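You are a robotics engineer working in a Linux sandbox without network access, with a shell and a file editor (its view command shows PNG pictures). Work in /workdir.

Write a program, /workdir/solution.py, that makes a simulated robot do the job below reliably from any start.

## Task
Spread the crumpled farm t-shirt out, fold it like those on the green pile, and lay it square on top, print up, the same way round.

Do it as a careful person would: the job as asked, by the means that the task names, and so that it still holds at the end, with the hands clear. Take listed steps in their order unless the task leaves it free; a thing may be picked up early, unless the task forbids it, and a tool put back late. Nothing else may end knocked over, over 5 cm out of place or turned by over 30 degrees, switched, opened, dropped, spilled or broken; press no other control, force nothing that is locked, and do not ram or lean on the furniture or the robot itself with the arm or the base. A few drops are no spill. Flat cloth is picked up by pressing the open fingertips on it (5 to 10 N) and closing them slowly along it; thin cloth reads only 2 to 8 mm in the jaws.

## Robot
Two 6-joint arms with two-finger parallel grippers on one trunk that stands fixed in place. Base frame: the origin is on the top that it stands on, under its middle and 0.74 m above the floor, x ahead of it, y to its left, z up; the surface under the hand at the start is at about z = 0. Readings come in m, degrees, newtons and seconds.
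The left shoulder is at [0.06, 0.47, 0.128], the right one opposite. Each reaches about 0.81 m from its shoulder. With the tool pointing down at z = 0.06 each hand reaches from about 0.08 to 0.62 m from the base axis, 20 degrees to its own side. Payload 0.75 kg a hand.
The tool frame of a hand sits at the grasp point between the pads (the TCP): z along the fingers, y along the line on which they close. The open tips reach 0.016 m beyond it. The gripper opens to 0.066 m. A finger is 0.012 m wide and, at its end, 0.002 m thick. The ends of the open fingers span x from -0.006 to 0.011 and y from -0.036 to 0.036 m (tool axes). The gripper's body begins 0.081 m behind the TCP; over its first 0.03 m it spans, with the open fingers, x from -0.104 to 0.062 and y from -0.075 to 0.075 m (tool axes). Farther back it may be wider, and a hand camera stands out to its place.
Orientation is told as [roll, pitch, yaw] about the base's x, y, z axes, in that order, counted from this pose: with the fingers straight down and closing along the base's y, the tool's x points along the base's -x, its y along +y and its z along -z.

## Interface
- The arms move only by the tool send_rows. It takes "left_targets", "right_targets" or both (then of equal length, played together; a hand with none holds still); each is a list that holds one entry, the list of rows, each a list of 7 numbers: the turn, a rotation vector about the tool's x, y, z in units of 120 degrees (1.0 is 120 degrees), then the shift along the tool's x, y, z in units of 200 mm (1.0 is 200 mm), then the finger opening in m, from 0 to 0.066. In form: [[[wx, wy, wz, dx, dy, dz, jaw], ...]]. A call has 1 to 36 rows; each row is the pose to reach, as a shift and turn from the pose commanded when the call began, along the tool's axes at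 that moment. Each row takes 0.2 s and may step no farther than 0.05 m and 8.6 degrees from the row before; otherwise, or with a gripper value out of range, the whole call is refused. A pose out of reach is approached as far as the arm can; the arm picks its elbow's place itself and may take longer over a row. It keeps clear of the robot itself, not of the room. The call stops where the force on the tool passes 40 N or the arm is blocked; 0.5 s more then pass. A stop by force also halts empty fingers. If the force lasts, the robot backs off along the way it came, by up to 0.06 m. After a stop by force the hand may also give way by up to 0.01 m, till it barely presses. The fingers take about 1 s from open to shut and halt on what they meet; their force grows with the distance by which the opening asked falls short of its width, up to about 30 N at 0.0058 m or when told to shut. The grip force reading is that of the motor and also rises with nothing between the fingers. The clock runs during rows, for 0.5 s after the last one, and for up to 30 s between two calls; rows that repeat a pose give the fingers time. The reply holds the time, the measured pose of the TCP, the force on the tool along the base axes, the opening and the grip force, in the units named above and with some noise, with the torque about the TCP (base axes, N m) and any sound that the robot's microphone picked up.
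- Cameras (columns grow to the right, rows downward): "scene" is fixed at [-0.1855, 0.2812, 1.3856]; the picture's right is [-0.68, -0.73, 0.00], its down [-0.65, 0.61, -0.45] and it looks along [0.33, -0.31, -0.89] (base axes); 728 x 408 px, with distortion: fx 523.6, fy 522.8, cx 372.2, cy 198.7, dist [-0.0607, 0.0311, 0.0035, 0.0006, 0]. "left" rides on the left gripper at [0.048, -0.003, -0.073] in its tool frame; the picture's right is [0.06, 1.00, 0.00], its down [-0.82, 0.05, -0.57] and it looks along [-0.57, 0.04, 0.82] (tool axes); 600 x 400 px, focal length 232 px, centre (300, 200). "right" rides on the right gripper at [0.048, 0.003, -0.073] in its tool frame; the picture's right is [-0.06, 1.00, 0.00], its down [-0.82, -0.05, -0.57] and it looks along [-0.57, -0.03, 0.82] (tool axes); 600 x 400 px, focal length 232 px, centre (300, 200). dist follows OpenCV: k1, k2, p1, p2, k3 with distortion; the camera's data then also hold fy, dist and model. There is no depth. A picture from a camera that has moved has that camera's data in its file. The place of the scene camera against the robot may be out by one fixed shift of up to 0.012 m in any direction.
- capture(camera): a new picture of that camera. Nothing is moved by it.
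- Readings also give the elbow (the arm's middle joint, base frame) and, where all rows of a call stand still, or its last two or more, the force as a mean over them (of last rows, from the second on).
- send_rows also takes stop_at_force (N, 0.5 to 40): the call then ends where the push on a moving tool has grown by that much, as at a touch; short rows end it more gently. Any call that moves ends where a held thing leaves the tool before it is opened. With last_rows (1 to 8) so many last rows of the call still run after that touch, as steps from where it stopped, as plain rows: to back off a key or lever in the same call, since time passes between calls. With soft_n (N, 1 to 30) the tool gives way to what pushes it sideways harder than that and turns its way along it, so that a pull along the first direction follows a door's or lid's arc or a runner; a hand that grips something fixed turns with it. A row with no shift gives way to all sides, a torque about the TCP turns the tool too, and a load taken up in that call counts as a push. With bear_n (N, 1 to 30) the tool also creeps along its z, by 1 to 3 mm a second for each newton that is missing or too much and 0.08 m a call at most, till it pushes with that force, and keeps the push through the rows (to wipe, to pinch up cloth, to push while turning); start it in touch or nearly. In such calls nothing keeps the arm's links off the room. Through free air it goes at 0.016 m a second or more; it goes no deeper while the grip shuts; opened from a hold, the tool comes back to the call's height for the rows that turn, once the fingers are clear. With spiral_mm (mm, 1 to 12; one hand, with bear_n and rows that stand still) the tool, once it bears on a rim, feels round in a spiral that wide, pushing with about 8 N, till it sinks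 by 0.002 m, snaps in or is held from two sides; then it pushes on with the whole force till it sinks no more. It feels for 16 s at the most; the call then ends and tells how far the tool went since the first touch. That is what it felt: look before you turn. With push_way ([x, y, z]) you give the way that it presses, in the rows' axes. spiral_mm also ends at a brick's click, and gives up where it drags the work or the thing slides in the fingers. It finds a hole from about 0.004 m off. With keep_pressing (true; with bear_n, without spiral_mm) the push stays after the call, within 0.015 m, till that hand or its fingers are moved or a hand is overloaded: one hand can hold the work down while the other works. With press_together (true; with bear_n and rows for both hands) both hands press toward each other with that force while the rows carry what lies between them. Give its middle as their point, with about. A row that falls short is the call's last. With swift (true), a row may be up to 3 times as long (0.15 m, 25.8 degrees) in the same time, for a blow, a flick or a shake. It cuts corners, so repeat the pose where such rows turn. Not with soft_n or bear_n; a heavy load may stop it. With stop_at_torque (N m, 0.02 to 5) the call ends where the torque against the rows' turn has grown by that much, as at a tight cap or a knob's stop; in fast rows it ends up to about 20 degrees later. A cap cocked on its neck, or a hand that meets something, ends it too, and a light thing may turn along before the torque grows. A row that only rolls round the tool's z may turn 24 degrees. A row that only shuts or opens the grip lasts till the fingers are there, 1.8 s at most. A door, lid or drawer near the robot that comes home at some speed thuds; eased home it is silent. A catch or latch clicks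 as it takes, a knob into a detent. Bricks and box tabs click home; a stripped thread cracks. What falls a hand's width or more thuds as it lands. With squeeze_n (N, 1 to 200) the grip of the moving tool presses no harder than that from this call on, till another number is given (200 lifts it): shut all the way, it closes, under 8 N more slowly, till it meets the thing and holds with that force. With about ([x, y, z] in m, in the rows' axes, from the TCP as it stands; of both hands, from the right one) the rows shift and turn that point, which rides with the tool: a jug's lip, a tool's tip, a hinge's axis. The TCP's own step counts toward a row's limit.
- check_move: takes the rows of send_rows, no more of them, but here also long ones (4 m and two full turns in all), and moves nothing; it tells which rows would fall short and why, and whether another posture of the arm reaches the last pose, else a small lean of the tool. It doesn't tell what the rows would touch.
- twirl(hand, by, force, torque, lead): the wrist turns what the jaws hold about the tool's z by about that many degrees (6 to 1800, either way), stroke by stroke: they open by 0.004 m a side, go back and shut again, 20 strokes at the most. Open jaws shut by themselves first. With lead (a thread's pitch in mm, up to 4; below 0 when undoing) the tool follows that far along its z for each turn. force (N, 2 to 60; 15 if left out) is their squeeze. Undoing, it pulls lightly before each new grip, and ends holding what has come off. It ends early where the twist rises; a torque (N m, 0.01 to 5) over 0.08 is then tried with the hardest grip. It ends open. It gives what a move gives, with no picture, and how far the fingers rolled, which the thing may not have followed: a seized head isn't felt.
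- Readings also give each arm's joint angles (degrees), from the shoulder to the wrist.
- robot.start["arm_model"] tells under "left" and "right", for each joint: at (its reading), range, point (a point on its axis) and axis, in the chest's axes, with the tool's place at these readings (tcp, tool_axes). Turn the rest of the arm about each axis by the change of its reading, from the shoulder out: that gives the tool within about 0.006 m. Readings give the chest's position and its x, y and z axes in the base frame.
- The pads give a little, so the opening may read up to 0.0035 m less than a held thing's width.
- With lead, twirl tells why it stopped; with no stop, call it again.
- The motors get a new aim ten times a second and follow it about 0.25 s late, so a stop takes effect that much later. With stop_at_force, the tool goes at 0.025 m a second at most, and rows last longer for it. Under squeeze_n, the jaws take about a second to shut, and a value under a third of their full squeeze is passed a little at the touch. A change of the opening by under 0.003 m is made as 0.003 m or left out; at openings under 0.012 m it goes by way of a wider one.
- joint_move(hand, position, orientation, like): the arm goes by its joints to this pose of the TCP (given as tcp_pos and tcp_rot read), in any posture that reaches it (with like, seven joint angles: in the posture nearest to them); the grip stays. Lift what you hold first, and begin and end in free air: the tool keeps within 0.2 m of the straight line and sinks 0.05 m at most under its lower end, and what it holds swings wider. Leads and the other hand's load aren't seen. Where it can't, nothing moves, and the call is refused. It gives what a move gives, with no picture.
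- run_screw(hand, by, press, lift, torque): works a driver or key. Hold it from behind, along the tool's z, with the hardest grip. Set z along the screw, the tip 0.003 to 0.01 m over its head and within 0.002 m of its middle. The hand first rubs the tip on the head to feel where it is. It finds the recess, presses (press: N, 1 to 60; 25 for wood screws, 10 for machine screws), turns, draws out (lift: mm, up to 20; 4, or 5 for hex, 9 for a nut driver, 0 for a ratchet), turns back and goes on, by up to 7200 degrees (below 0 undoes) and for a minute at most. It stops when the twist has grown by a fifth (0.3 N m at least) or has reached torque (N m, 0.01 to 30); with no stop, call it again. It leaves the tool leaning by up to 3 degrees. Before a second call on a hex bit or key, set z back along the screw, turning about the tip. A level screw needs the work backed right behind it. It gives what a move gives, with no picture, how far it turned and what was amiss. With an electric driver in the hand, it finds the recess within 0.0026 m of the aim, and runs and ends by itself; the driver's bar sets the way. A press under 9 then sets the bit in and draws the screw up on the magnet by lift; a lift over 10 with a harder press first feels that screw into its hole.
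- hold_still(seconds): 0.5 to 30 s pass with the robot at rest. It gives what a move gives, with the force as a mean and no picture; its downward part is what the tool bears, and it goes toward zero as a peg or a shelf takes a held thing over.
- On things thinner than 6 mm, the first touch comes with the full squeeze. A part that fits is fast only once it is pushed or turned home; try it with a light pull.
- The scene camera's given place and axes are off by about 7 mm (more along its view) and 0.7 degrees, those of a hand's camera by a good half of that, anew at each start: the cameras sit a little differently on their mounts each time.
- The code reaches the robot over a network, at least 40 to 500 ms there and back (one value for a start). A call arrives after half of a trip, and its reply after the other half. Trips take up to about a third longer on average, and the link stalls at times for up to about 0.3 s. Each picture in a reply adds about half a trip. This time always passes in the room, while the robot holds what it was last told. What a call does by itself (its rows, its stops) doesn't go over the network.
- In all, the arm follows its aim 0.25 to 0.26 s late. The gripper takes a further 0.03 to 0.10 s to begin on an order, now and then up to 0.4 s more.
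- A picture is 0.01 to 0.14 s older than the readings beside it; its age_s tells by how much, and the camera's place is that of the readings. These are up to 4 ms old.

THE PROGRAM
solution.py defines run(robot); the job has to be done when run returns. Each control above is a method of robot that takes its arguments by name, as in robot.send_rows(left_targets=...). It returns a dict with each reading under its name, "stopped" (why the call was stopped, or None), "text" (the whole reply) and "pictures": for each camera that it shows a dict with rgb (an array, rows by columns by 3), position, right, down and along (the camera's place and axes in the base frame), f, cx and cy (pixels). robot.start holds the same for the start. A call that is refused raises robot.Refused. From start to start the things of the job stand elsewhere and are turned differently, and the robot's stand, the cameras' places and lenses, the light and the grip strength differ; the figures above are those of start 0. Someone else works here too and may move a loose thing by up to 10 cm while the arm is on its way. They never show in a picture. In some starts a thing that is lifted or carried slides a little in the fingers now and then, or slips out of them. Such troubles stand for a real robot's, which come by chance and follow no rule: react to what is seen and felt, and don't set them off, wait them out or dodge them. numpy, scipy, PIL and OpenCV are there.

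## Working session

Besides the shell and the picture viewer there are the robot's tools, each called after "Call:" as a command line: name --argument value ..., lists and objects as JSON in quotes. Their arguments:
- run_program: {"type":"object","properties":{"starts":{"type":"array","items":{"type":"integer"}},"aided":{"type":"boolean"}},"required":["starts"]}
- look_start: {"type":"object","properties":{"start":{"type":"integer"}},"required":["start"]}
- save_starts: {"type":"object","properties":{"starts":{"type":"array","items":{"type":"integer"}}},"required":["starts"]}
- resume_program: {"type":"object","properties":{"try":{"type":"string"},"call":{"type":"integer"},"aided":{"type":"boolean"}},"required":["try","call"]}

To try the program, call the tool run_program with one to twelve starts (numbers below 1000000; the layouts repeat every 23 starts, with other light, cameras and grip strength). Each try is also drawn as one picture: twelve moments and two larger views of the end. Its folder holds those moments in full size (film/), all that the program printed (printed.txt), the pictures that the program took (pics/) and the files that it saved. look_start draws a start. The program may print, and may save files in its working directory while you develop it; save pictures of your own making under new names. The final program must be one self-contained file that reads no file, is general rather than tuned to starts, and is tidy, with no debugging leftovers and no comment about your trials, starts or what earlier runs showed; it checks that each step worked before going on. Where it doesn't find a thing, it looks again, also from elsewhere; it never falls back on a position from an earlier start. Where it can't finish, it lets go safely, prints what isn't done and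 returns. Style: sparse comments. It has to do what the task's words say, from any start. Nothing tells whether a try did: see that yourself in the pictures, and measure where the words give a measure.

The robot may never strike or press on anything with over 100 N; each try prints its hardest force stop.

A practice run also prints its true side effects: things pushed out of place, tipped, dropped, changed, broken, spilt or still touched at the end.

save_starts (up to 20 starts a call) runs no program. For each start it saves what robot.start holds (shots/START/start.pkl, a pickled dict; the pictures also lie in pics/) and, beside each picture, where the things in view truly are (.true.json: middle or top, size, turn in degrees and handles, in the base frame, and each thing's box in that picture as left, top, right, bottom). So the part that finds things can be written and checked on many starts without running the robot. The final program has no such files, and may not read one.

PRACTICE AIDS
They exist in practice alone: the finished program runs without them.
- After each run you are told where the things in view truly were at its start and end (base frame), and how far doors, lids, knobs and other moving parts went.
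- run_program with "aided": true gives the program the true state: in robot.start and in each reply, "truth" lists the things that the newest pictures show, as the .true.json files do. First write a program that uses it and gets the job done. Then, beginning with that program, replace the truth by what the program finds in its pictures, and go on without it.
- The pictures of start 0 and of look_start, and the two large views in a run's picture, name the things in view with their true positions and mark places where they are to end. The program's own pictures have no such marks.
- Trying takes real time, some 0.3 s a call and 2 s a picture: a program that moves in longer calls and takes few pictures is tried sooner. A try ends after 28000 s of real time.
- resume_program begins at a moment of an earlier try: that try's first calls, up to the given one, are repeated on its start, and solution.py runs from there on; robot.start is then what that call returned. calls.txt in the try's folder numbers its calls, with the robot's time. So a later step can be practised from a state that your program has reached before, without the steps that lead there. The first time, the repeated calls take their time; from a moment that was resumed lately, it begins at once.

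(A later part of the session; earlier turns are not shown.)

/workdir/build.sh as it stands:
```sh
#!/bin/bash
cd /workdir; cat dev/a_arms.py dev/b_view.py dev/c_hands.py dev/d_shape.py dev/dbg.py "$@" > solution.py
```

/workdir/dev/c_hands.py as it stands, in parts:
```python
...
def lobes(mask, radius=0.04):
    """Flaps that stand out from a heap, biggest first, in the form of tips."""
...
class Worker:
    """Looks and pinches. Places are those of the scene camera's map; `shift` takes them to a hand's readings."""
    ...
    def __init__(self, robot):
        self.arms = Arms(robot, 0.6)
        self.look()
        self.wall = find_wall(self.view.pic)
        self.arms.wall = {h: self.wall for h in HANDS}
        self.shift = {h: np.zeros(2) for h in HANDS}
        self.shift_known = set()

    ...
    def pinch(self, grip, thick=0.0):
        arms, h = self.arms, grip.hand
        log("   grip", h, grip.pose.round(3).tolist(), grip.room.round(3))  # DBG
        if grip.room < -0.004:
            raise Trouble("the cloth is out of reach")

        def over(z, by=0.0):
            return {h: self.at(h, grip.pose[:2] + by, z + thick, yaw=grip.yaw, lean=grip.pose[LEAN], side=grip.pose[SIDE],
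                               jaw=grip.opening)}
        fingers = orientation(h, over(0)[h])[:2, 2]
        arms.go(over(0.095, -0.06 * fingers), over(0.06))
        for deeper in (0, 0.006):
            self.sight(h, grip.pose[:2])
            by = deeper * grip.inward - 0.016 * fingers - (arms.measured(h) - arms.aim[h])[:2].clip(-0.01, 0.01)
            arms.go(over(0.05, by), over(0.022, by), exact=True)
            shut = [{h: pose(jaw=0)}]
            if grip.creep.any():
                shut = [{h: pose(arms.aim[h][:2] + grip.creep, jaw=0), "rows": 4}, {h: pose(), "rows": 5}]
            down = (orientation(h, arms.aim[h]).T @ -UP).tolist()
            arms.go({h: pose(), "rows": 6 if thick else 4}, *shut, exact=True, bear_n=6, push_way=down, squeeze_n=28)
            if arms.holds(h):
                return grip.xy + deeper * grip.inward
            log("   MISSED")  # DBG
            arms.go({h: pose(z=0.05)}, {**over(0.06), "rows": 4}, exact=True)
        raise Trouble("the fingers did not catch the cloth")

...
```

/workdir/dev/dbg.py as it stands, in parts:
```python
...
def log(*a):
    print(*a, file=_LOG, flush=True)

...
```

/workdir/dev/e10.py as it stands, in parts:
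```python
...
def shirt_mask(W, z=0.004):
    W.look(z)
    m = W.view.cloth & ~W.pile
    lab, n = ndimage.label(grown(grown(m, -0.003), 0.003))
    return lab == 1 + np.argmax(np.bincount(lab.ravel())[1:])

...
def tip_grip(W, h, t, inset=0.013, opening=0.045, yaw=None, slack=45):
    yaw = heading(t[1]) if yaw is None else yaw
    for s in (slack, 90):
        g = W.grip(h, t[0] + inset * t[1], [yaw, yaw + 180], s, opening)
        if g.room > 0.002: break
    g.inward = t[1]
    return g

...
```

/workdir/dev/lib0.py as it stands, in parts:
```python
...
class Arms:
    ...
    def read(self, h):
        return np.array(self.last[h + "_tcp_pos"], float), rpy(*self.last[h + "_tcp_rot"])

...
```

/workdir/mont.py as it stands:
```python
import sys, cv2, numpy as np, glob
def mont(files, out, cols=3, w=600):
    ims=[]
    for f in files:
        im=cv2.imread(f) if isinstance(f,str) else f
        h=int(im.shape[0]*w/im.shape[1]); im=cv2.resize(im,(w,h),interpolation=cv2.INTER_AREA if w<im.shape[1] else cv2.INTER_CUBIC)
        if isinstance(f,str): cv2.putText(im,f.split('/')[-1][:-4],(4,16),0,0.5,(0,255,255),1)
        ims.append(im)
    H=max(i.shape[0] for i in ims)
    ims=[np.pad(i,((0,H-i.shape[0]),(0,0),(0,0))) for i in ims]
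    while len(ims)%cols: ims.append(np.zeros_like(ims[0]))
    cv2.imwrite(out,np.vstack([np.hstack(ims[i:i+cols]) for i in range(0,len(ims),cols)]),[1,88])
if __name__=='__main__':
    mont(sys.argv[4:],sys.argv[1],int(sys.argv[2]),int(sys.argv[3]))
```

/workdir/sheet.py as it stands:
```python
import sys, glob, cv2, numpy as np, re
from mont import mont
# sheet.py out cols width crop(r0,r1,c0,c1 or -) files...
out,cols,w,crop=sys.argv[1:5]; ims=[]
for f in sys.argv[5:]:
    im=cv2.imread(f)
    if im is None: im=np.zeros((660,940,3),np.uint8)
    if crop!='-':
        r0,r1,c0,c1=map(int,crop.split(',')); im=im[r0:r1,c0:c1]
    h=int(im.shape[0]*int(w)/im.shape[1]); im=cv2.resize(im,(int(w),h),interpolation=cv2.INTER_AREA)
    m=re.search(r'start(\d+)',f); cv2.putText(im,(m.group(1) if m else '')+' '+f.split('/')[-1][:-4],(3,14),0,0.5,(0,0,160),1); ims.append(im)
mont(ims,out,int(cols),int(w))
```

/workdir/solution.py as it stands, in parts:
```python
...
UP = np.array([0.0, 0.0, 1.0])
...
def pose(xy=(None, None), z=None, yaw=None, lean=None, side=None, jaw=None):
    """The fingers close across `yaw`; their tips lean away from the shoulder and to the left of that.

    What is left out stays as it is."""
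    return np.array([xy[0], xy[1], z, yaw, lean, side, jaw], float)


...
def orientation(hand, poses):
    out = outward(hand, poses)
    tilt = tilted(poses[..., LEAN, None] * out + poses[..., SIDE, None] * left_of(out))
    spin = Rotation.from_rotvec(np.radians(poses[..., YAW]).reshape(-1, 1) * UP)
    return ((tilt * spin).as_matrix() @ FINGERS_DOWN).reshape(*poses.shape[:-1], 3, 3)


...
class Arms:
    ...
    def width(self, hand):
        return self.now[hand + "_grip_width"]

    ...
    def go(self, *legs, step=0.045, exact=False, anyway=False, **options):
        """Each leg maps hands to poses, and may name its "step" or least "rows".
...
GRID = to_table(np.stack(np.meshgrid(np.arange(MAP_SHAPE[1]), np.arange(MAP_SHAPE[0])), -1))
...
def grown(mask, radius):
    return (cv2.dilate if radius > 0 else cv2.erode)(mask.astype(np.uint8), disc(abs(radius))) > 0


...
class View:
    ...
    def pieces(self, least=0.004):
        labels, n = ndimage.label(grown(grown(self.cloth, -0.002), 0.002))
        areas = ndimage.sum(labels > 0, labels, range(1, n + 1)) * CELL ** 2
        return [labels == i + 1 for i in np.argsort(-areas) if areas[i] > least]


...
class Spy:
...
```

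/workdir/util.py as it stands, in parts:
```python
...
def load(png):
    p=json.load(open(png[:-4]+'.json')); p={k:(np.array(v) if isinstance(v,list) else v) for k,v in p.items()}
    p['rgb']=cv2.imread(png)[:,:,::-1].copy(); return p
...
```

View /workdir/v/a.jpg

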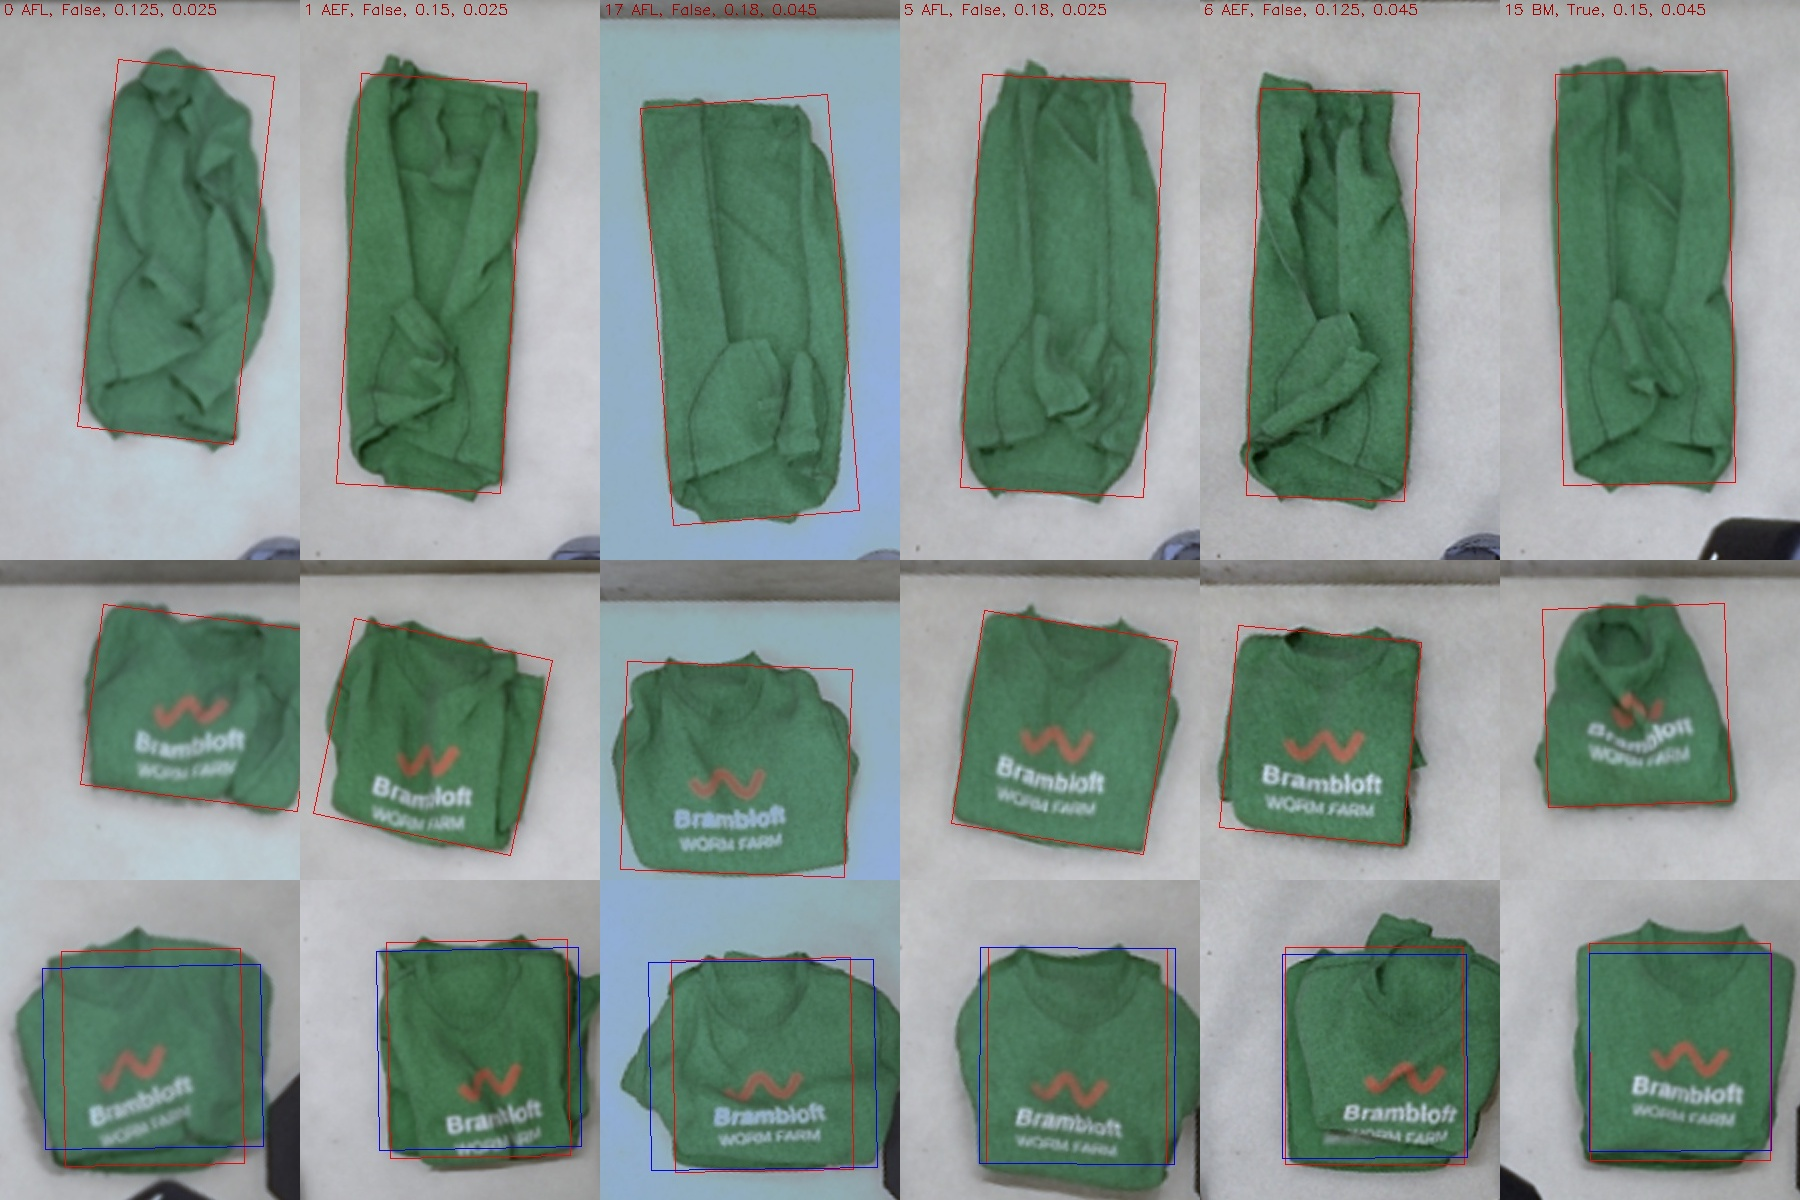

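```bash
cd /workdir; python3 - <<'E'
import cv2,glob,numpy as np
rows=[]
for n,(r0,r1) in (('over',(30,420)),('packet',(30,420))):
    row=[]
    for s in (12,18,21,14,19,22):
        f=sorted(glob.glob(f'runs/015_start{s}/s*_{n}.jpg'))[-1]
        im=cv2.imread(f)[r0:r1,290:590].copy(); cv2.putText(im,f'{s} {n}',(3,14),0,0.5,(0,0,200),1); row.append(im)
    rows.append(np.hstack(row))
cv2.imwrite('v/a.jpg',np.vstack(rows))
E
for s in 12 14; do echo; sed -n '/^STRIP/,/^PACKET/p' runs/015_start$s/log.txt | cut -c1-260; done; grep -n "stop=[^N]" runs/015_start*/log.txt | cut -c1-420
```

```text
STRIP [0.312 0.145] -0.2 [0.417 0.156] -0.21 0.211
#122 send_rows t=311.8 wall=1439 stop=None [] | l p=[0.2135, 0.3612, 0.1475] r=[0.1, -0.3, -99.0] F=[0.3, -0.2, 1.9] w=0.0256 g=0.1 | r p=[0.1839, 0.0506, 0.1238] r=[-4.0, -9.2, 99.7] F=[-1.8, -5.5, 0.0] w=0.0404 g=0.1 
   grip right [0.145, 0.069, 0.018, 179.796, 3.451, 4.483, 0.0] 0.02
#123 send_rows t=315.1 wall=1442 stop=None [] | r p=[0.1366, 0.0769, 0.0652] r=[-4.5, -3.7, 179.5] F=[0.4, 0.9, 1.8] w=0.0376 g=0.1 
#124 pic right t=None ([[0.497, 0.179, 0.038], [0.482, 0.075, 0.019], [0.193, 0.198, 0.021], [0.178, 0.103, 0.026]], [0.097, 0.129, 0.002], 0.44, 0.039)
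   sight right [-0.012  0.004] [ 0.008 -0.004] 0.98 977.0
#125 send_rows t=317.6 wall=1447 stop=None [] | r p=[0.1368, 0.0699, 0.0258] r=[-4.6, -3.7, -180.0] F=[0.1, 0.5, 2.0] w=0.0376 g=0.1 
#126 send_rows t=321.7 wall=1484 stop=None ['bear_n', 'push_way', 'squeeze_n'] | r p=[0.1397, 0.0885, 0.0163] r=[-5.1, -3.8, 179.9] F=[-0.6, -6.4, 6.2] w=0.004 g=21.0 
#127 send_rows t=323.2 wall=1498 stop=None [] | r p=[0.1403, 0.0852, 0.0159] r=[-18.1, -7.6, -178.9] F=[1.4, 3.3, 7.7] w=0.0038 g=21.0 
   grip left [0.145, 0.224, 0.018, -180.204, 3.842, -1.111, 0.0] 0.019
#128 send_rows t=326.4 wall=1526 stop=None [] | l p=[0.1326, 0.2215, 0.0672] r=[4.3, 0.6, -179.8] F=[0.7, -0.8, 2.1] w=0.0348 g=0.0 
#129 pic left t=None ([[0.497, 0.179, 0.038], [0.482, 0.075, 0.019], [0.193, 0.198, 0.02], [0.178, 0.104, 0.026]], [0.097, 0.13, 0.002], 0.43, 0.04)
   sight left [-0.014 -0.004] [ 0.002 -0.01 ] 0.96 690.0
#130 send_rows t=328.9 wall=1545 stop=None [] | l p=[0.1342, 0.2109, 0.0266] r=[4.4, 0.6, 179.9] F=[-0.1, -0.7, 2.5] w=0.0348 g=0.0 
#131 send_rows t=333.0 wall=1584 stop=None ['bear_n', 'push_way', 'squeeze_n'] | l p=[0.1361, 0.1958, 0.0198] r=[4.4, 0.5, -179.8] F=[0.1, 3.3, 6.1] w=0.0036 g=21.5 
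#132 send_rows t=334.8 wall=1601 stop=None [] | l p=[0.119, 0.2099, 0.0321] r=[19.8, -2.2, 178.8] F=[-0.2, -3.1, -0.9] w=0.0036 g=21.1 | r p=[0.1243, 0.0761, 0.0217] r=[-16.8, -14.0, -178.3] F=[1.0, -0.1, -1.9] w=0.0036 g=21.3 
#133 send_rows t=337.7 wall=1631 stop=None ['swift'] | l p=[0.4628, 0.1988, 0.0665] r=[-2.2, -33.4, -92.0] F=[-5.3, 1.7, -0.2] w=0.0036 g=20.4 | r p=[0.464, 0.0726, 0.0622] r=[-19.3, -30.7, 97.6] F=[-5.2, -6.4, 0.4] w=0.0036 g=21.0 
   FLIGHT 2.9 gap 0.145 [array([0.006, 0.003, 0.003]), array([ 0.008, -0.004,  0.013])]
#134 send_rows t=341.3 wall=1664 stop=None [] | l p=[0.4763, 0.2052, 0.0432] r=[-20.2, -18.9, 3.1] F=[5.9, -2.3, -1.3] w=0.0034 g=20.8 | r p=[0.474, 0.0732, 0.0434] r=[32.8, -16.2, -4.3] F=[-3.7, -4.9, 0.6] w=0.0036 g=21.3 
#135 send_rows t=342.8 wall=1677 stop=None [] | l p=[0.4856, 0.1957, 0.0469] r=[-23.4, -23.2, 4.1] F=[1.5, -0.4, 2.5] w=0.0034 g=21.1 | r p=[0.4895, 0.0695, 0.0384] r=[29.7, -21.2, -5.5] F=[-5.7, -6.6, 0.7] w=0.0036 g=20.7 
#136 pic scene t=None ([[0.494, 0.185, 0.025], [0.478, 0.076, 0.007], [0.428, 0.167, 0.027], [0.47, 0.214, 0.001]], [0.546, 0.126, 0.018], 0.25, 0.053)
#137 send_rows t=346.0 wall=1703 stop=None [] | l p=[0.4853, 0.2201, 0.0387] r=[-22.0, -23.2, 4.2] F=[5.6, -2.0, -1.2] w=0.0304 g=0.0 | r p=[0.4915, 0.0462, 0.0261] r=[28.5, -21.0, -5.7] F=[6.4, 7.2, -1.5] w=0.0304 g=0.0 
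#138 send_rows t=347.5 wall=1713 stop=None [] | l p=[0.4773, 0.2249, 0.0717] r=[-21.4, -22.7, 3.7] F=[-0.7, -0.6, -4.0] w=0.0304 g=0.0 | r p=[0.4905, 0.0395, 0.0637] r=[28.6, -21.1, -5.8] F=[4.5, 5.6, -1.1] w=0.0304 g=0.0 
#139 send_rows t=351.3 wall=1716 stop=None [] | l p=[0.266, 0.5472, 0.1922] r=[-0.8, 0.7, 20.2] F=[-2.4, -0.6, -2.2] w=0.0304 g=0.1 | r p=[0.3062, -0.4474, 0.1785] r=[1.5, 0.9, 4.9] F=[0.9, -0.1, -2.3] w=0.0304 g=0.0 
#140 pic scene t=None ([[0.494, 0.188, 0.024], [0.476, 0.074, 0.01], [0.428, 0.168, 0.027], [0.466, 0.215, 0.001]], [0.539, 0.126, 0.002], 0.27, 0.05)
PACKET [0.442 0.142] -0.2 [0.209 0.179] -0.107 0.105

STRIP [0.298 0.155] -7.2 [0.409 0.143] -0.205 0.206
   grip right [0.089, 0.128, 0.018, -85.22, 3.978, 0.421, 0.0] 0.025
#192 send_rows t=471.8 wall=2067 stop=None [] | r p=[0.0758, 0.0972, 0.0559] r=[0.7, 2.3, -84.9] F=[-0.3, -8.0, -0.1] w=0.053 g=0.0 
#193 pic right t=None ([[0.492, 0.119, 0.027], [0.489, 0.089, 0.013], [0.171, 0.16, 0.018], [0.173, 0.059, 0.018]], [0.094, 0.149, 0.002], 0.4, 0.036)
   sight right [-0.016 -0.026] [ 0.012 -0.006] 1.0 551.0
#194 send_rows t=473.8 wall=2070 stop=None [] | r p=[0.0834, 0.0993, 0.0248] r=[0.8, 3.3, -85.1] F=[-0.4, 0.5, 3.7] w=0.053 g=0.1 
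#195 send_rows t=477.7 wall=2084 stop=None ['bear_n', 'push_way', 'squeeze_n'] | r p=[0.1046, 0.0985, 0.0251] r=[1.0, 3.9, -84.9] F=[-1.5, 6.4, 7.3] w=0.0051 g=5.1 
#196 send_rows t=479.4 wall=2090 stop=None [] | r p=[0.1058, 0.0966, 0.0244] r=[4.0, 20.6, -83.9] F=[-0.1, 4.4, 4.0] w=0.0043 g=4.1 
   grip left [0.11, 0.231, 0.018, 70.78, 0.0, 0.0, 0.0] 0.021
#197 send_rows t=482.3 wall=2101 stop=None [] | l p=[0.1072, 0.2106, 0.0632] r=[-0.8, -0.2, 70.9] F=[0.2, -0.5, 1.6] w=0.0519 g=0.0 
#198 pic left t=None ([[0.492, 0.119, 0.027], [0.489, 0.089, 0.013], [0.17, 0.16, 0.018], [0.171, 0.06, 0.018]], [0.097, 0.139, 0.019], 0.4, 0.038)
   sight left [-0.002 -0.02 ] [ 0.006 -0.004] 0.98 632.0
#199 send_rows t=484.3 wall=2109 stop=None [] | l p=[0.112, 0.2045, 0.0258] r=[-0.8, -0.2, 70.7] F=[-0.8, 0.1, 2.1] w=0.0519 g=0.0 
#200 send_rows t=488.2 wall=2126 stop=None ['bear_n', 'push_way', 'squeeze_n'] | l p=[0.1345, 0.2015, 0.0183] r=[-0.4, 0.1, 70.6] F=[-2.9, 1.6, 6.1] w=0.0035 g=22.1 
#201 send_rows t=489.9 wall=2134 stop=None [] | l p=[0.1139, 0.2099, 0.0336] r=[-4.8, 19.2, 69.5] F=[0.8, -2.9, -1.0] w=0.0035 g=22.1 | r p=[0.098, 0.0852, 0.0266] r=[4.9, 17.1, -84.3] F=[1.1, 1.3, -1.5] w=0.0043 g=3.1 
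#202 send_rows t=492.2 wall=2145 stop=None ['swift'] | l p=[0.4707, 0.1617, 0.0666] r=[-6.2, 23.2, 81.3] F=[-3.6, 1.7, -0.1] w=0.0035 g=22.2 | r p=[0.4563, 0.0391, 0.0709] r=[4.4, 25.0, -96.1] F=[-7.3, -6.9, -1.0] w=0.0023 g=21.8 
   FLIGHT 2.3 gap 0.118 [array([0.012, 0.002, 0.004]), array([0.003, 0.006, 0.004])]
#203 send_rows t=493.8 wall=2153 stop=None [] | l p=[0.5048, 0.1609, 0.0397] r=[-10.8, 24.8, 80.1] F=[-5.1, 2.2, 0.4] w=0.0035 g=21.9 | r p=[0.4793, 0.0458, 0.0437] r=[6.8, 28.7, -95.5] F=[-4.6, -5.1, 1.4] w=0.0023 g=21.9 
#204 pic scene t=None ([[0.51, 0.121, 0.025], [0.5, 0.086, 0.007], [0.45, 0.14, 0.021], [0.435, 0.085, 0.019]], [0.496, 0.092, 0.041], 0.2, 0.048)
#205 send_rows t=496.7 wall=2167 stop=None [] | l p=[0.5261, 0.1589, 0.042] r=[-11.6, 24.9, 80.0] F=[-5.1, 3.2, 0.0] w=0.0304 g=0.1 | r p=[0.498, 0.0441, 0.0436] r=[7.4, 28.6, -95.1] F=[-8.2, -8.7, -0.3] w=0.0296 g=0.1 
#206 send_rows t=498.1 wall=2173 stop=None [] | l p=[0.5304, 0.1656, 0.0722] r=[-20.9, 22.4, 78.7] F=[6.1, -1.9, -1.0] w=0.0304 g=0.0 | r p=[0.4982, 0.0406, 0.0693] r=[12.3, 34.2, -93.1] F=[7.2, 7.7, -0.3] w=0.0296 g=0.0 
#207 send_rows t=502.8 wall=2179 stop=None [] | l p=[0.2637, 0.5461, 0.1946] r=[-0.6, 0.4, 20.2] F=[-2.3, -1.1, -2.4] w=0.0304 g=0.2 | r p=[0.307, -0.4513, 0.1981] r=[-0.1, 0.9, 4.6] F=[-1.1, -0.1, -2.2] w=0.0296 g=0.1 
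#208 pic scene t=None ([[0.515, 0.12, 0.019], [0.5, 0.085, 0.01], [0.448, 0.14, 0.021], [0.434, 0.083, 0.019]], [0.515, 0.09, 0.018], 0.21, 0.046)
PACKET [0.43  0.151] -15.7 [0.199 0.161] -0.101 0.102
runs/015_start12/log.txt:80:#56 send_rows t=144.3 wall=794 stop=stopped in row 3 (left hand): the held thing left the tool; the commanded pose is now the measured one [] | l p=[0.2061, 0.283, 0.1081] r=[-1.6, -0.2, 179.1] F=[0.3, 0.0, -3.3] w=0.0 g=17.1 | r p=[0.2024, 0.0128, 0.0935] r=[2.4, 0.3, 179.2] F=[0.5, -0.3, -2.8] w=0.0026 g=7.3 ['stopped in row 3 (left hand): the held thing left the tool; the commanded pose
runs/015_start7/log.txt:80:#56 send_rows t=120.7 wall=688 stop=stopped in row 10 (left hand): the held thing left the tool; the commanded pose is now the measured one [] | l p=[0.231, 0.3033, 0.3002] r=[9.9, 0.2, -132.1] F=[0.3, 0.6, -0.7] w=0.0005 g=0.0 | r p=[0.2276, 0.024, 0.2841] r=[-16.1, -6.6, 137.2] F=[-0.6, -3.1, -2.2] w=0.0022 g=23.3 ['stopped in row 10 (left hand): the held thing left the tool; the commande
runs/015_start7/log.txt:166:#117 send_rows t=257.9 wall=1344 stop=stopped in row 11 (left hand): the held thing left the tool; the commanded pose is now the measured one ['swift'] | l p=[0.4876, 0.3108, 0.0243] r=[1.2, -23.9, -9.6] F=[1.1, -0.7, 1.2] w=0.0009 g=0.1 | r p=[0.4733, 0.0027, 0.0232] r=[28.0, -29.9, 2.2] F=[-1.0, -1.5, 0.3] w=0.0024 g=5.8 ['stopped in row 11 (left hand): the held thing left the tool; the 
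runs/015_start8/log.txt:81:#56 send_rows t=123.6 wall=848 stop=stopped in row 8 (left hand): the force on the tool passed its limit at 40 N (the readings are from after the stop); the commanded pose is now the measured one ['swift'] | l p=[0.3396, 0.2955, 0.197] r=[20.1, -12.1, -92.8] F=[-0.3, 0.0, -0.6] w=0.0 g=25.7 | r p=[0.3478, 0.0012, 0.1935] r=[-33.1, -39.9, 103.1] F=[-0.4, 3.6, 2.2] w=0.002 g=33.4 ['stops so f
```

View /workdir/v/a.jpg

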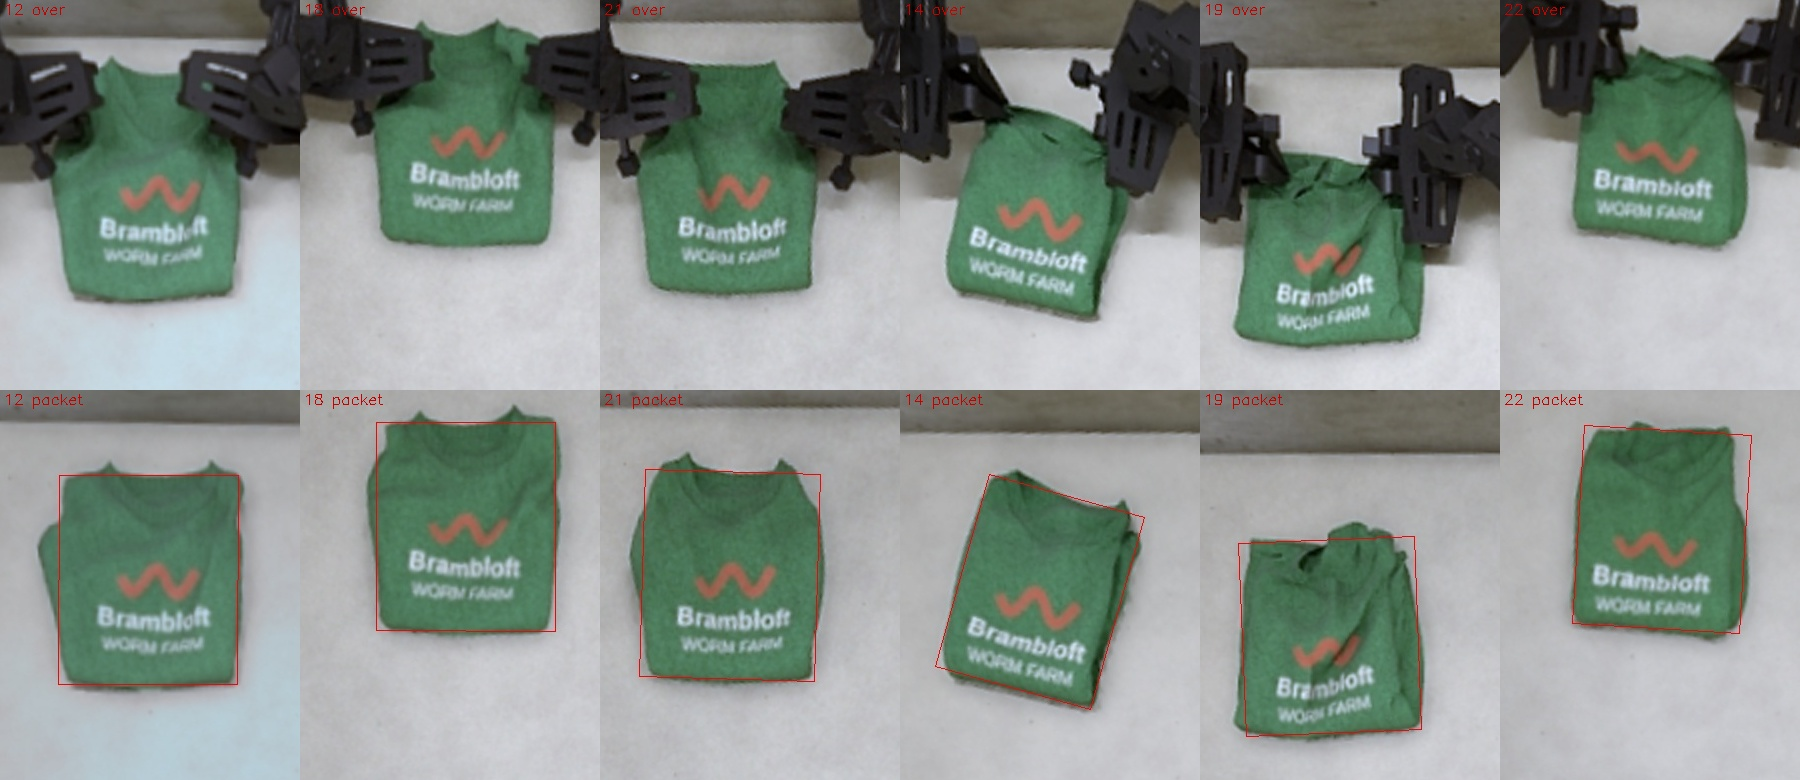

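```bash
cd /workdir; sed -n '/^def turn_over/,/^def logo/p' dev/e9.py | grep -n "top\|way\|AT\|ALS\|fast" ; python3 - <<'E'
import json,re,glob,numpy as np
for run,sts in (('014',[0,5,17,1,6,3,13,10]),('015',[12,18,21,14,19,22])):
  for s in sts:
    d=f'runs/{run}_start{s}'; R={x['n']:x for x in json.load(open(d+'/recs.json'))}
    L=open(d+'/log.txt').read().split('\n'); out=''
    kind=re.search(r"'kind': '(\w+)'",'\n'.join(L))[1]
    for i,l in enumerate(L):
        if l.startswith(('STRIP','PACKET','   SEEN done')):
            n=int(L[i-1].split()[0][1:]); t=[t for t in R[n]['truth'] if t['name']=='green farm t-shirt'][0]
            c=np.array(t['centre'][:2]); nk=np.array(t['neck'][:2]); a=(nk-c)/np.linalg.norm(nk-c)
            a=a*np.sign(a[0]); b=np.array([-a[1],a[0]])
            P=np.array(t['own_corners'])[:,:2]-nk
            out+=' | '+' '.join('(%3.0f %4.0f)'%(abs(p@a)*1000,p@b*1000) for p in P)
    print(run,'%2d'%s,kind,out)
E
```

```text
1:def turn_over(W, box, got, to, kind, fast, reach, late=False, across=None):
19:    top = reach + 0.005
20:    way = [(0.15, 0.6 * top), (0.42, top), (0.68, 0.86 * top), (0.86, 0.52 * top), (0.95, 0.055)]
21:    rolled = [0.09, 0.19, 0.29, 0.39, 0.49] if (fast or late) and kind == "side" else [0.2, 0.45, 0.7, 0.88, 1.0]
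23:    A.go(*[leg(t, z, r) for (t, z), r in zip(way, rolled)], **(dict(step=0.138, swift=True) if fast else dict(step=0.045)))
46:        got = take_end(W, m, box, -1, 0.006) if kind == "AEF" else take_sides(W, m, box, -1, 0.055, 0.008, 0.027, 0.046) if kind == "AT" else take_sides(W, m, box, -1, 0.042, 0.006)
48:        turn_over(W, box, got, hem + 0.03 - gap, "end" if kind == "AEF" else "side", kind in ("AEF", "AFL"), 0.229 - gap, kind == "ALS")
57:        turn_over(W, box, got, fold + (fold - neck) - gap + 0.01, "end", V["fast"], fold - neck - gap)
014  0 AFL  | (315   21) (242  -17) ( 64    2) (104  -21) | ( 72   24) (137  -24) (  6  -70) ( 19   17) | (106   29) (177  -23) (107 -131) ( 60   11)
014  5 AFL  | (418   47) (403  -18) ( 97   -1) ( 80  -27) | ( 41   31) ( 53  -38) ( 57  -43) ( 94   35) | ( 33   12) ( 57  -66) ( 65  -76) ( 75   36)
014 17 AFL  | (422   56) (402  -40) ( 66  -41) (108  -11) | ( 21   10) ( 76  -93) ( 96  -54) ( 63   49) | ( 20  -35) ( 86 -126) ( 93  -97) ( 94  118)
014  1 AEF  | (422   51) (385  -45) ( 61    6) (115    8) | (  2   74) ( 44  -53) ( 92  -10) (115   36) | ( 17   74) ( 53 -117) ( 79  -29) (101   37)
014  6 AEF  | (414   60) (382  -15) ( 73    8) (139  -26) | ( 30   79) ( 54  -17) (113  -88) (174   95) | ( 30   46) ( 29  -51) (110  -79) ( 81  103)
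014  3 AT  | (368 -100) (383  -17) ( 51   -2) ( 57   71) | ( 13  -81) ( 21    6) ( 81   61) (109  -34) | ( 38 -107) ( 21   -2) ( 76   58) (109  -36)
014 13 AT  | (361  -50) (374   77) ( 69  -49) ( 46   11) | ( 37 -106) ( 23   61) (107   10) ( 96  -31) | ( 69 -118) ( 26   64) (109   15) ( 92  -35)
014 10 ALS  | (385   55) (387  -49) ( 68   53) (161   41) | ( 40   65) ( 24  -29) ( 43   -0) (100  127) | ( 12   30) ( 28  -69) ( 29  -44) ( 22  100)
015 12 AFL  | (402   27) (381  -76) (100   63) ( 79  -31) | ( 52   56) ( 56  -59) (115   28) ( 83   80) | ( 51   51) ( 49  -74) (104   17) ( 37   93)
015 18 AFL  | (409   35) (384   -2) ( 78   23) ( 88  -67) | ( 43   44) ( 52    1) ( 86   21) (112   32) | ( 25   38) ( 33  -15) ( 62    9) ( 92   30)
015 21 AFL  | (409    1) (390  -41) ( 87   25) ( 84  -39) | ( 38   17) ( 56  -27) ( 88   31) ( 83   47) | ( 31   11) ( 58  -46) ( 77   20) ( 78   45)
015 14 AEF  | (399   12) (399  -18) ( 75   19) ( 88  -81) | ( 10   28) ( 12  -10) ( 80   24) ( 74  -34) | ( 12   22) (  3  -16) ( 76   36) ( 65  -41)
015 19 AEF  | (389   23) (376  -46) ( 50   -5) ( 76  -34) | ( 20   27) ( 27  -53) ( 73    8) ( 91   67) | ( 12   25) ( 28  -64) ( 68   -0) ( 91   68)
015 22 AEF  | (409   20) (395  -33) ( 71   29) ( 90  -77) | (  7   24) ( 18  -38) (114   48) ( 91   -9) | ( 12   -4) ( 27  -85) (115   46) (101  -17)
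```

```bash
cd /workdir; grep -H "HEMGAP" runs/015_start*/log.txt | sed 's/runs.015_//;s/.log.txt//' | tr '\n' ';'; echo; for s in 7 8 12 14 18; do echo "== $s"; grep -E "^state|^err|FLAT|trouble|STRETCH|MISSED" runs/015_start$s/log.txt | cut -c1-110; done; python3 sheet.py v/a.jpg 7 265 - runs/015_start8/s*.jpg runs/015_start7/s*.jpg
```

```text
start11:   HEMGAP 0.308 3.6;start12:   HEMGAP 0.3 4.85;start14:   HEMGAP 0.31 3.75;start14:   HEMGAP 0.302 4.05;start16:   HEMGAP 0.308 5.45;start18:   HEMGAP 0.292 4.1;start18:   HEMGAP 0.292 2.9;start19:   HEMGAP 0.298 3.25;start20:   HEMGAP 0.308 5.4;start21:   HEMGAP 0.32 3.25;start22:   HEMGAP 0.293 3.4000000000000004;start23:   HEMGAP 0.312 3.65;start7:   HEMGAP 0.318 3.0;start7:   HEMGAP 0.315 3.5;start8:   HEMGAP 0.301 3.35;start8:   HEMGAP 0.311 4.6;
== 7
state 0.15 238 0.0 None 0
   STRETCH d=0.475
state 0.66 218 0.92 [ True False  True  True] 0
err [0.012 0.08  0.01  0.05 ] False
   STRETCH d=0.470
state 0.62 210 0.95 [ True  True  True  True] 0
err [0.016 0.004 0.008 0.023] True
trouble stopped in row 10 (left hand): the held thing left the tool; the commanded pose is now the measured on
state 0.35 158 0.0 None 0
   STRETCH d=0.499
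state 0.59 213 0.93 [ True False  True  True] 0
err [0.032 0.023 0.015 0.003] False
   STRETCH d=0.470
state 0.64 210 0.97 [ True  True  True  True] 0
err [0.014 0.002 0.012 0.01 ] True
trouble stopped in row 11 (left hand): the held thing left the tool; the commanded pose is now the measured on
state 0.93 180 0.94 [ True  True False  True] 161
   FLAT 0.413 [[0.365, -0.192], [0.328, 0.245]]
   STRETCH d=0.504
state 0.64 218 0.95 [ True False  True  True] 0
err [0.004 0.049 0.017 0.036] False
   STRETCH d=0.470
state 0.67 180 0.95 [ True  True  True  True] 0
err [0.006 0.015 0.026 0.006] True
== 8
state 0.14 247 0.0 None 0
   STRETCH d=0.489
state 0.57 221 0.92 [ True False  True  True] 0
err [0.014 0.044 0.011 0.017] False
   STRETCH d=0.450
state 0.63 209 0.94 [ True  True  True  True] 0
err [0.014 0.006 0.037 0.026] True
trouble stopped in row 8 (left hand): the force on the tool passed its limit at 40 N (the readings are from af
state 0.76 173 0.85 [False  True  True  True] 0
err [0.078 0.036 0.038 0.034] False
   STRETCH d=0.450
state 0.4 214 0.79 [ True  True  True  True] 0
   STRETCH d=0.483
state 0.53 214 0.89 [ True  True  True  True] 0
err [0.025 0.051 0.029 0.001] False
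   STRETCH d=0.470
state 0.63 149 0.93 [ True  True  True  True] 0
err [0.002 0.03  0.026 0.027] True
state 0.94 181 0.96 [ True  True False  True] 202
   FLAT 0.425 [[0.349, -0.198], [0.33, 0.235]]
   STRETCH d=0.486
state 0.55 150 0.93 [ True False  True  True] 0
err [0.021 0.049 0.004 0.021] False
   STRETCH d=0.470
== 12
state 0.0 205 0.0 None 0
   STRETCH d=0.471
state 0.66 215 0.94 [ True False  True  True] 0
err [0.015 0.075 0.023 0.018] False
   STRETCH d=0.450
state 0.67 172 0.93 [ True  True  True  True] 0
err [0.006 0.005 0.032 0.022] True
trouble stopped in row 3 (left hand): the held thing left the tool; the commanded pose is now the measured one
state 0.69 170 0.92 [ True  True  True  True] 0
err [0.005 0.003 0.028 0.01 ] True
state 0.97 180 0.96 [ True  True  True  True] 0
   FLAT 0.428 [[0.324, -0.244], [0.329, 0.249]]
trouble the cloth is not in the fingers
== 14
state 0.15 245 0.0 None 0
   STRETCH d=0.475
state 0.67 212 0.9 [ True False  True  True] 0
err [0.016 0.102 0.017 0.087] False
   STRETCH d=0.540
state 0.75 220 0.95 [ True False  True  True] 188
err [0.008 0.091 0.029 0.017] False
   STRETCH d=0.470
state 0.64 207 0.95 [ True  True  True  True] 0
err [0.014 0.003 0.001 0.005] True
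state 0.97 177 0.96 [ True  True  True  True] 208
   FLAT 0.426 [[0.325, -0.244], [0.333, 0.253]]
   STRETCH d=0.523
state 0.68 222 0.92 [ True False  True  True] 0
err [0.005 0.078 0.013 0.004] True
   STRETCH d=0.450
state 0.65 206 0.96 [ True  True  True  True] 0
err [0.012 0.003 0.008 0.004] True
state 0.95 175 0.96 [ True  True  True  True] 0
   FLAT 0.415 [[0.326, -0.239], [0.327, 0.245]]
== 18
state 0.11 173 0.0 None 0
   STRETCH d=0.496
state 0.53 226 0.89 [ True False  True  True] 0
err [0.005 0.036 0.017 0.073] False
   STRETCH d=0.513
state 0.62 220 0.94 [ True False  True  True] 44
err [0.021 0.041 0.017 0.021] False
   STRETCH d=0.470
state 0.64 202 0.95 [ True  True  True  True] 0
err [0.001 0.005 0.022 0.03 ] True
state 0.92 181 0.95 [ True  True False  True] 200
   FLAT 0.428 [[0.356, -0.195], [0.344, 0.221]]
   STRETCH d=0.490
state 0.59 143 0.93 [ True False  True  True] 0
err [0.008 0.026 0.017 0.017] False
   STRETCH d=0.430
state 0.65 170 0.94 [ True  True  True  True] 0
err [0.008 0.014 0.059 0.02 ] True
state 0.97 181 0.96 [ True  True  True  True] 0
   FLAT 0.425 [[0.331, -0.241], [0.334, 0.238]]
```

View /workdir/v/a.jpg

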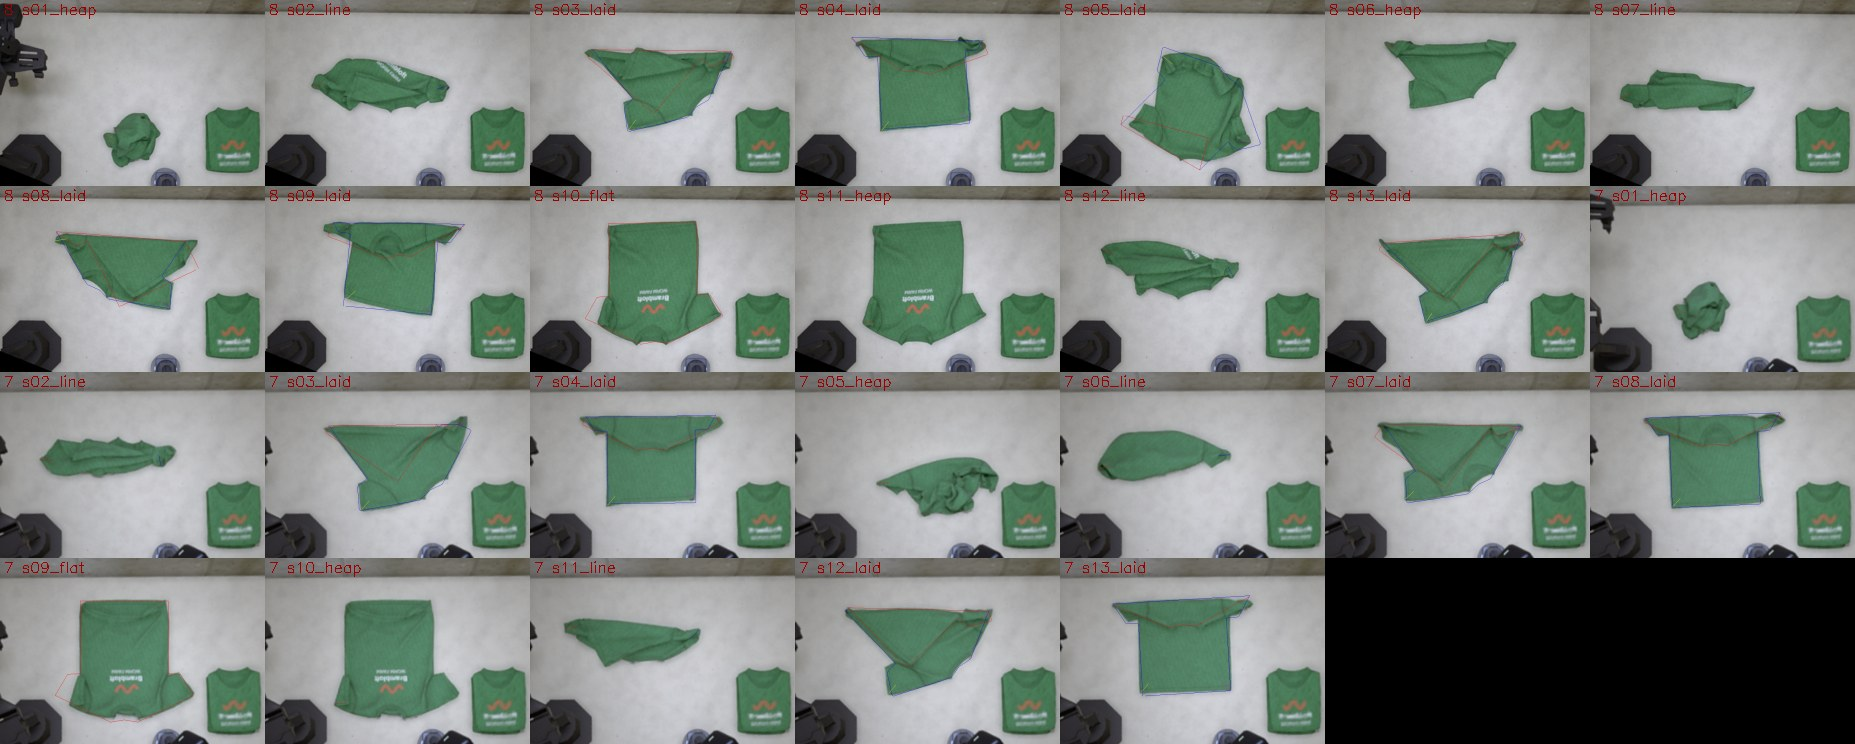

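```bash
cd /workdir; python3 - <<'E'
import re,glob
for d in sorted(glob.glob('runs/01[345]_start*')):
    L=open(d+'/log.txt').read().split('\n'); last={}
    out=[]
    for l in L:
        if 'bear_n' in l:
            m=re.search(r'\| (\w) p=.* w=([\d.]+) g=([\d.]+)',l); last[m[1]]=(float(m[2])*1000,float(m[3]))
        if 'HEMGAP' in l: out.append('hem l%.1f/%.0f r%.1f/%.0f'%(*last['l'],*last['r']))
        if l.startswith('trouble'): out.append('T['+l[8:50]+'] '+str(last))
        if 'MISSED' in l: out.append('MISS')
    print(d[5:],' ; '.join(out))
E
```

```text
013_start0 MISS ; hem l2.9/8 r2.2/12
013_start1 hem l2.2/33 r2.6/33
013_start10 MISS ; hem l2.4/29 r2.2/33
013_start13 MISS ; hem l2.2/8 r3.0/8 ; T[stopped in row 7 (right hand): the arm was] {'l': (3.7, 26.2), 'r': (6.7, 13.2)}
013_start15 hem l2.2/32 r2.2/33 ; T[stopped in row 6 (right hand): the arm was] {'l': (2.2, 33.3), 'r': (1.9, 33.1)} ; MISS ; MISS ; T[the fingers did not catch the cloth] {'l': (2.2, 33.3), 'r': (0.0, 17.1)}
013_start17 hem l2.6/8 r2.9/7
013_start2 hem l1.9/32 r2.4/32
013_start3 hem l2.8/7 r3.2/8
013_start4 hem l2.1/33 r2.4/33
013_start5 hem l2.7/7 r2.9/8 ; T[stopped in row 6 (right hand): the arm was] {'l': (3.2, 24.7), 'r': (4.6, 7.9)}
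013_start6 hem l1.9/33 r3.0/33 ; MISS
013_start9 hem l2.6/12 r2.9/7
014_start0 MISS ; hem l1.9/8 r2.5/12
014_start1 hem l1.9/33 r2.2/33
014_start10 hem l3.3/33 r2.4/33
014_start13 hem l2.6/8 r2.6/9
014_start15 hem l2.2/32 r2.2/33
014_start17 hem l3.1/9 r3.4/9 ; MISS
014_start2 hem l1.9/32 r2.2/32 ; MISS ; MISS ; MISS ; T[the fingers did not catch the cloth] {'l': (2.6, 32.0), 'r': (0.0, 20.6)} ; MISS ; MISS ; T[the fingers did not catch the cloth] {'l': (2.6, 32.0), 'r': (0.0, 18.1)}
014_start3 hem l2.4/10 r2.4/8
014_start4 hem l2.7/33 r2.1/33
014_start5 hem l2.6/10 r3.1/7
014_start6 hem l4.1/26 r2.2/33
014_start9 hem l3.1/8 r2.6/7 ; T[the right arm has no room] {'l': (2.6, 7.3), 'r': (2.9, 6.1)}
015_start11 hem l2.8/7 r2.4/7
015_start12 T[stopped in row 3 (left hand): the held thi] {'l': (2.4, 2.3), 'r': (2.8, 8.2)} ; hem l2.8/9 r3.0/6 ; T[the cloth is not in the fingers] {'l': (3.2, 3.0), 'r': (3.0, 5.8)}
015_start14 hem l2.7/8 r2.7/8 ; hem l2.7/8 r2.7/8
015_start16 hem l2.2/32 r2.2/32
015_start18 hem l2.3/10 r2.6/13 ; hem l2.0/31 r2.3/11
015_start19 hem l2.6/33 r2.2/33
015_start20 MISS ; hem l2.0/32 r2.0/33 ; MISS
015_start21 hem l2.2/34 r2.2/33
015_start22 hem l2.6/8 r2.6/9 ; T[the cloth is not in the fingers] {'l': (7.0, 23.1), 'r': (0.9, 1.6)}
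015_start23 hem l2.6/9 r2.4/10
015_start7 T[stopped in row 10 (left hand): the held th] {'l': (2.6, 4.3), 'r': (2.4, 23.4)} ; hem l2.6/4 r2.7/5 ; T[stopped in row 11 (left hand): the held th] {'l': (2.6, 4.2), 'r': (2.7, 5.3)} ; hem l2.7/7 r2.6/9
015_start8 hem l1.6/33 r2.1/33 ; T[stopped in row 8 (left hand): the force on] {'l': (1.6, 33.1), 'r': (2.1, 33.1)} ; hem l3.0/33 r2.0/33
```

```bash
cd /workdir; cp solution.py dev/solution_015.py; sed -i 's/push_way=down, squeeze_n=28)/push_way=down, squeeze_n=self.squeeze)/; s/        self.shift_known = set()/        self.shift_known = set()\n        self.squeeze = 28/' dev/c_hands.py
sed -n '1,/^def pinch_sides/p' dev/e10.py | head -n -1 > dev/x1.py; cat >> dev/x1.py <<'E'
def run(robot):
    robot = Spy(robot)
    W = Worker(robot); A = W.arms
    pm = [m for m in W.view.pieces() if GRID[m][:, 1].mean() < -0.1][0]
    W.pile = grown(pm, 0.006)
    m = shirt_mask(W)
    t = next(t for t in lobes(m) if tip_grip(W, "left", t).room > 0)
    h = "left"
    def say(s): log("G", s, A.width(h), A.now[h + "_grasp_force"])
    W.squeeze = 28
    W.pinch(tip_grip(W, h, t)); say("28")
    for sq in (15, 200, 18):
        A.go({h: pose(jaw=0), "rows": 3}, exact=True, squeeze_n=sq); say(f"then {sq}")
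    for sq in (12, 16, 20, 24, 28):
        A.go({h: pose(jaw=0.03)}, exact=True)
        down = (orientation(h, A.aim[h]).T @ -UP).tolist()
        A.go({h: pose(), "rows": 2}, {h: pose(jaw=0)}, exact=True, bear_n=6, push_way=down, squeeze_n=sq); say(f"new {sq}")
E
./build.sh dev/x1.py; python3 -c "import ast;ast.parse(open('solution.py').read())"
```

```text
(no output)
```

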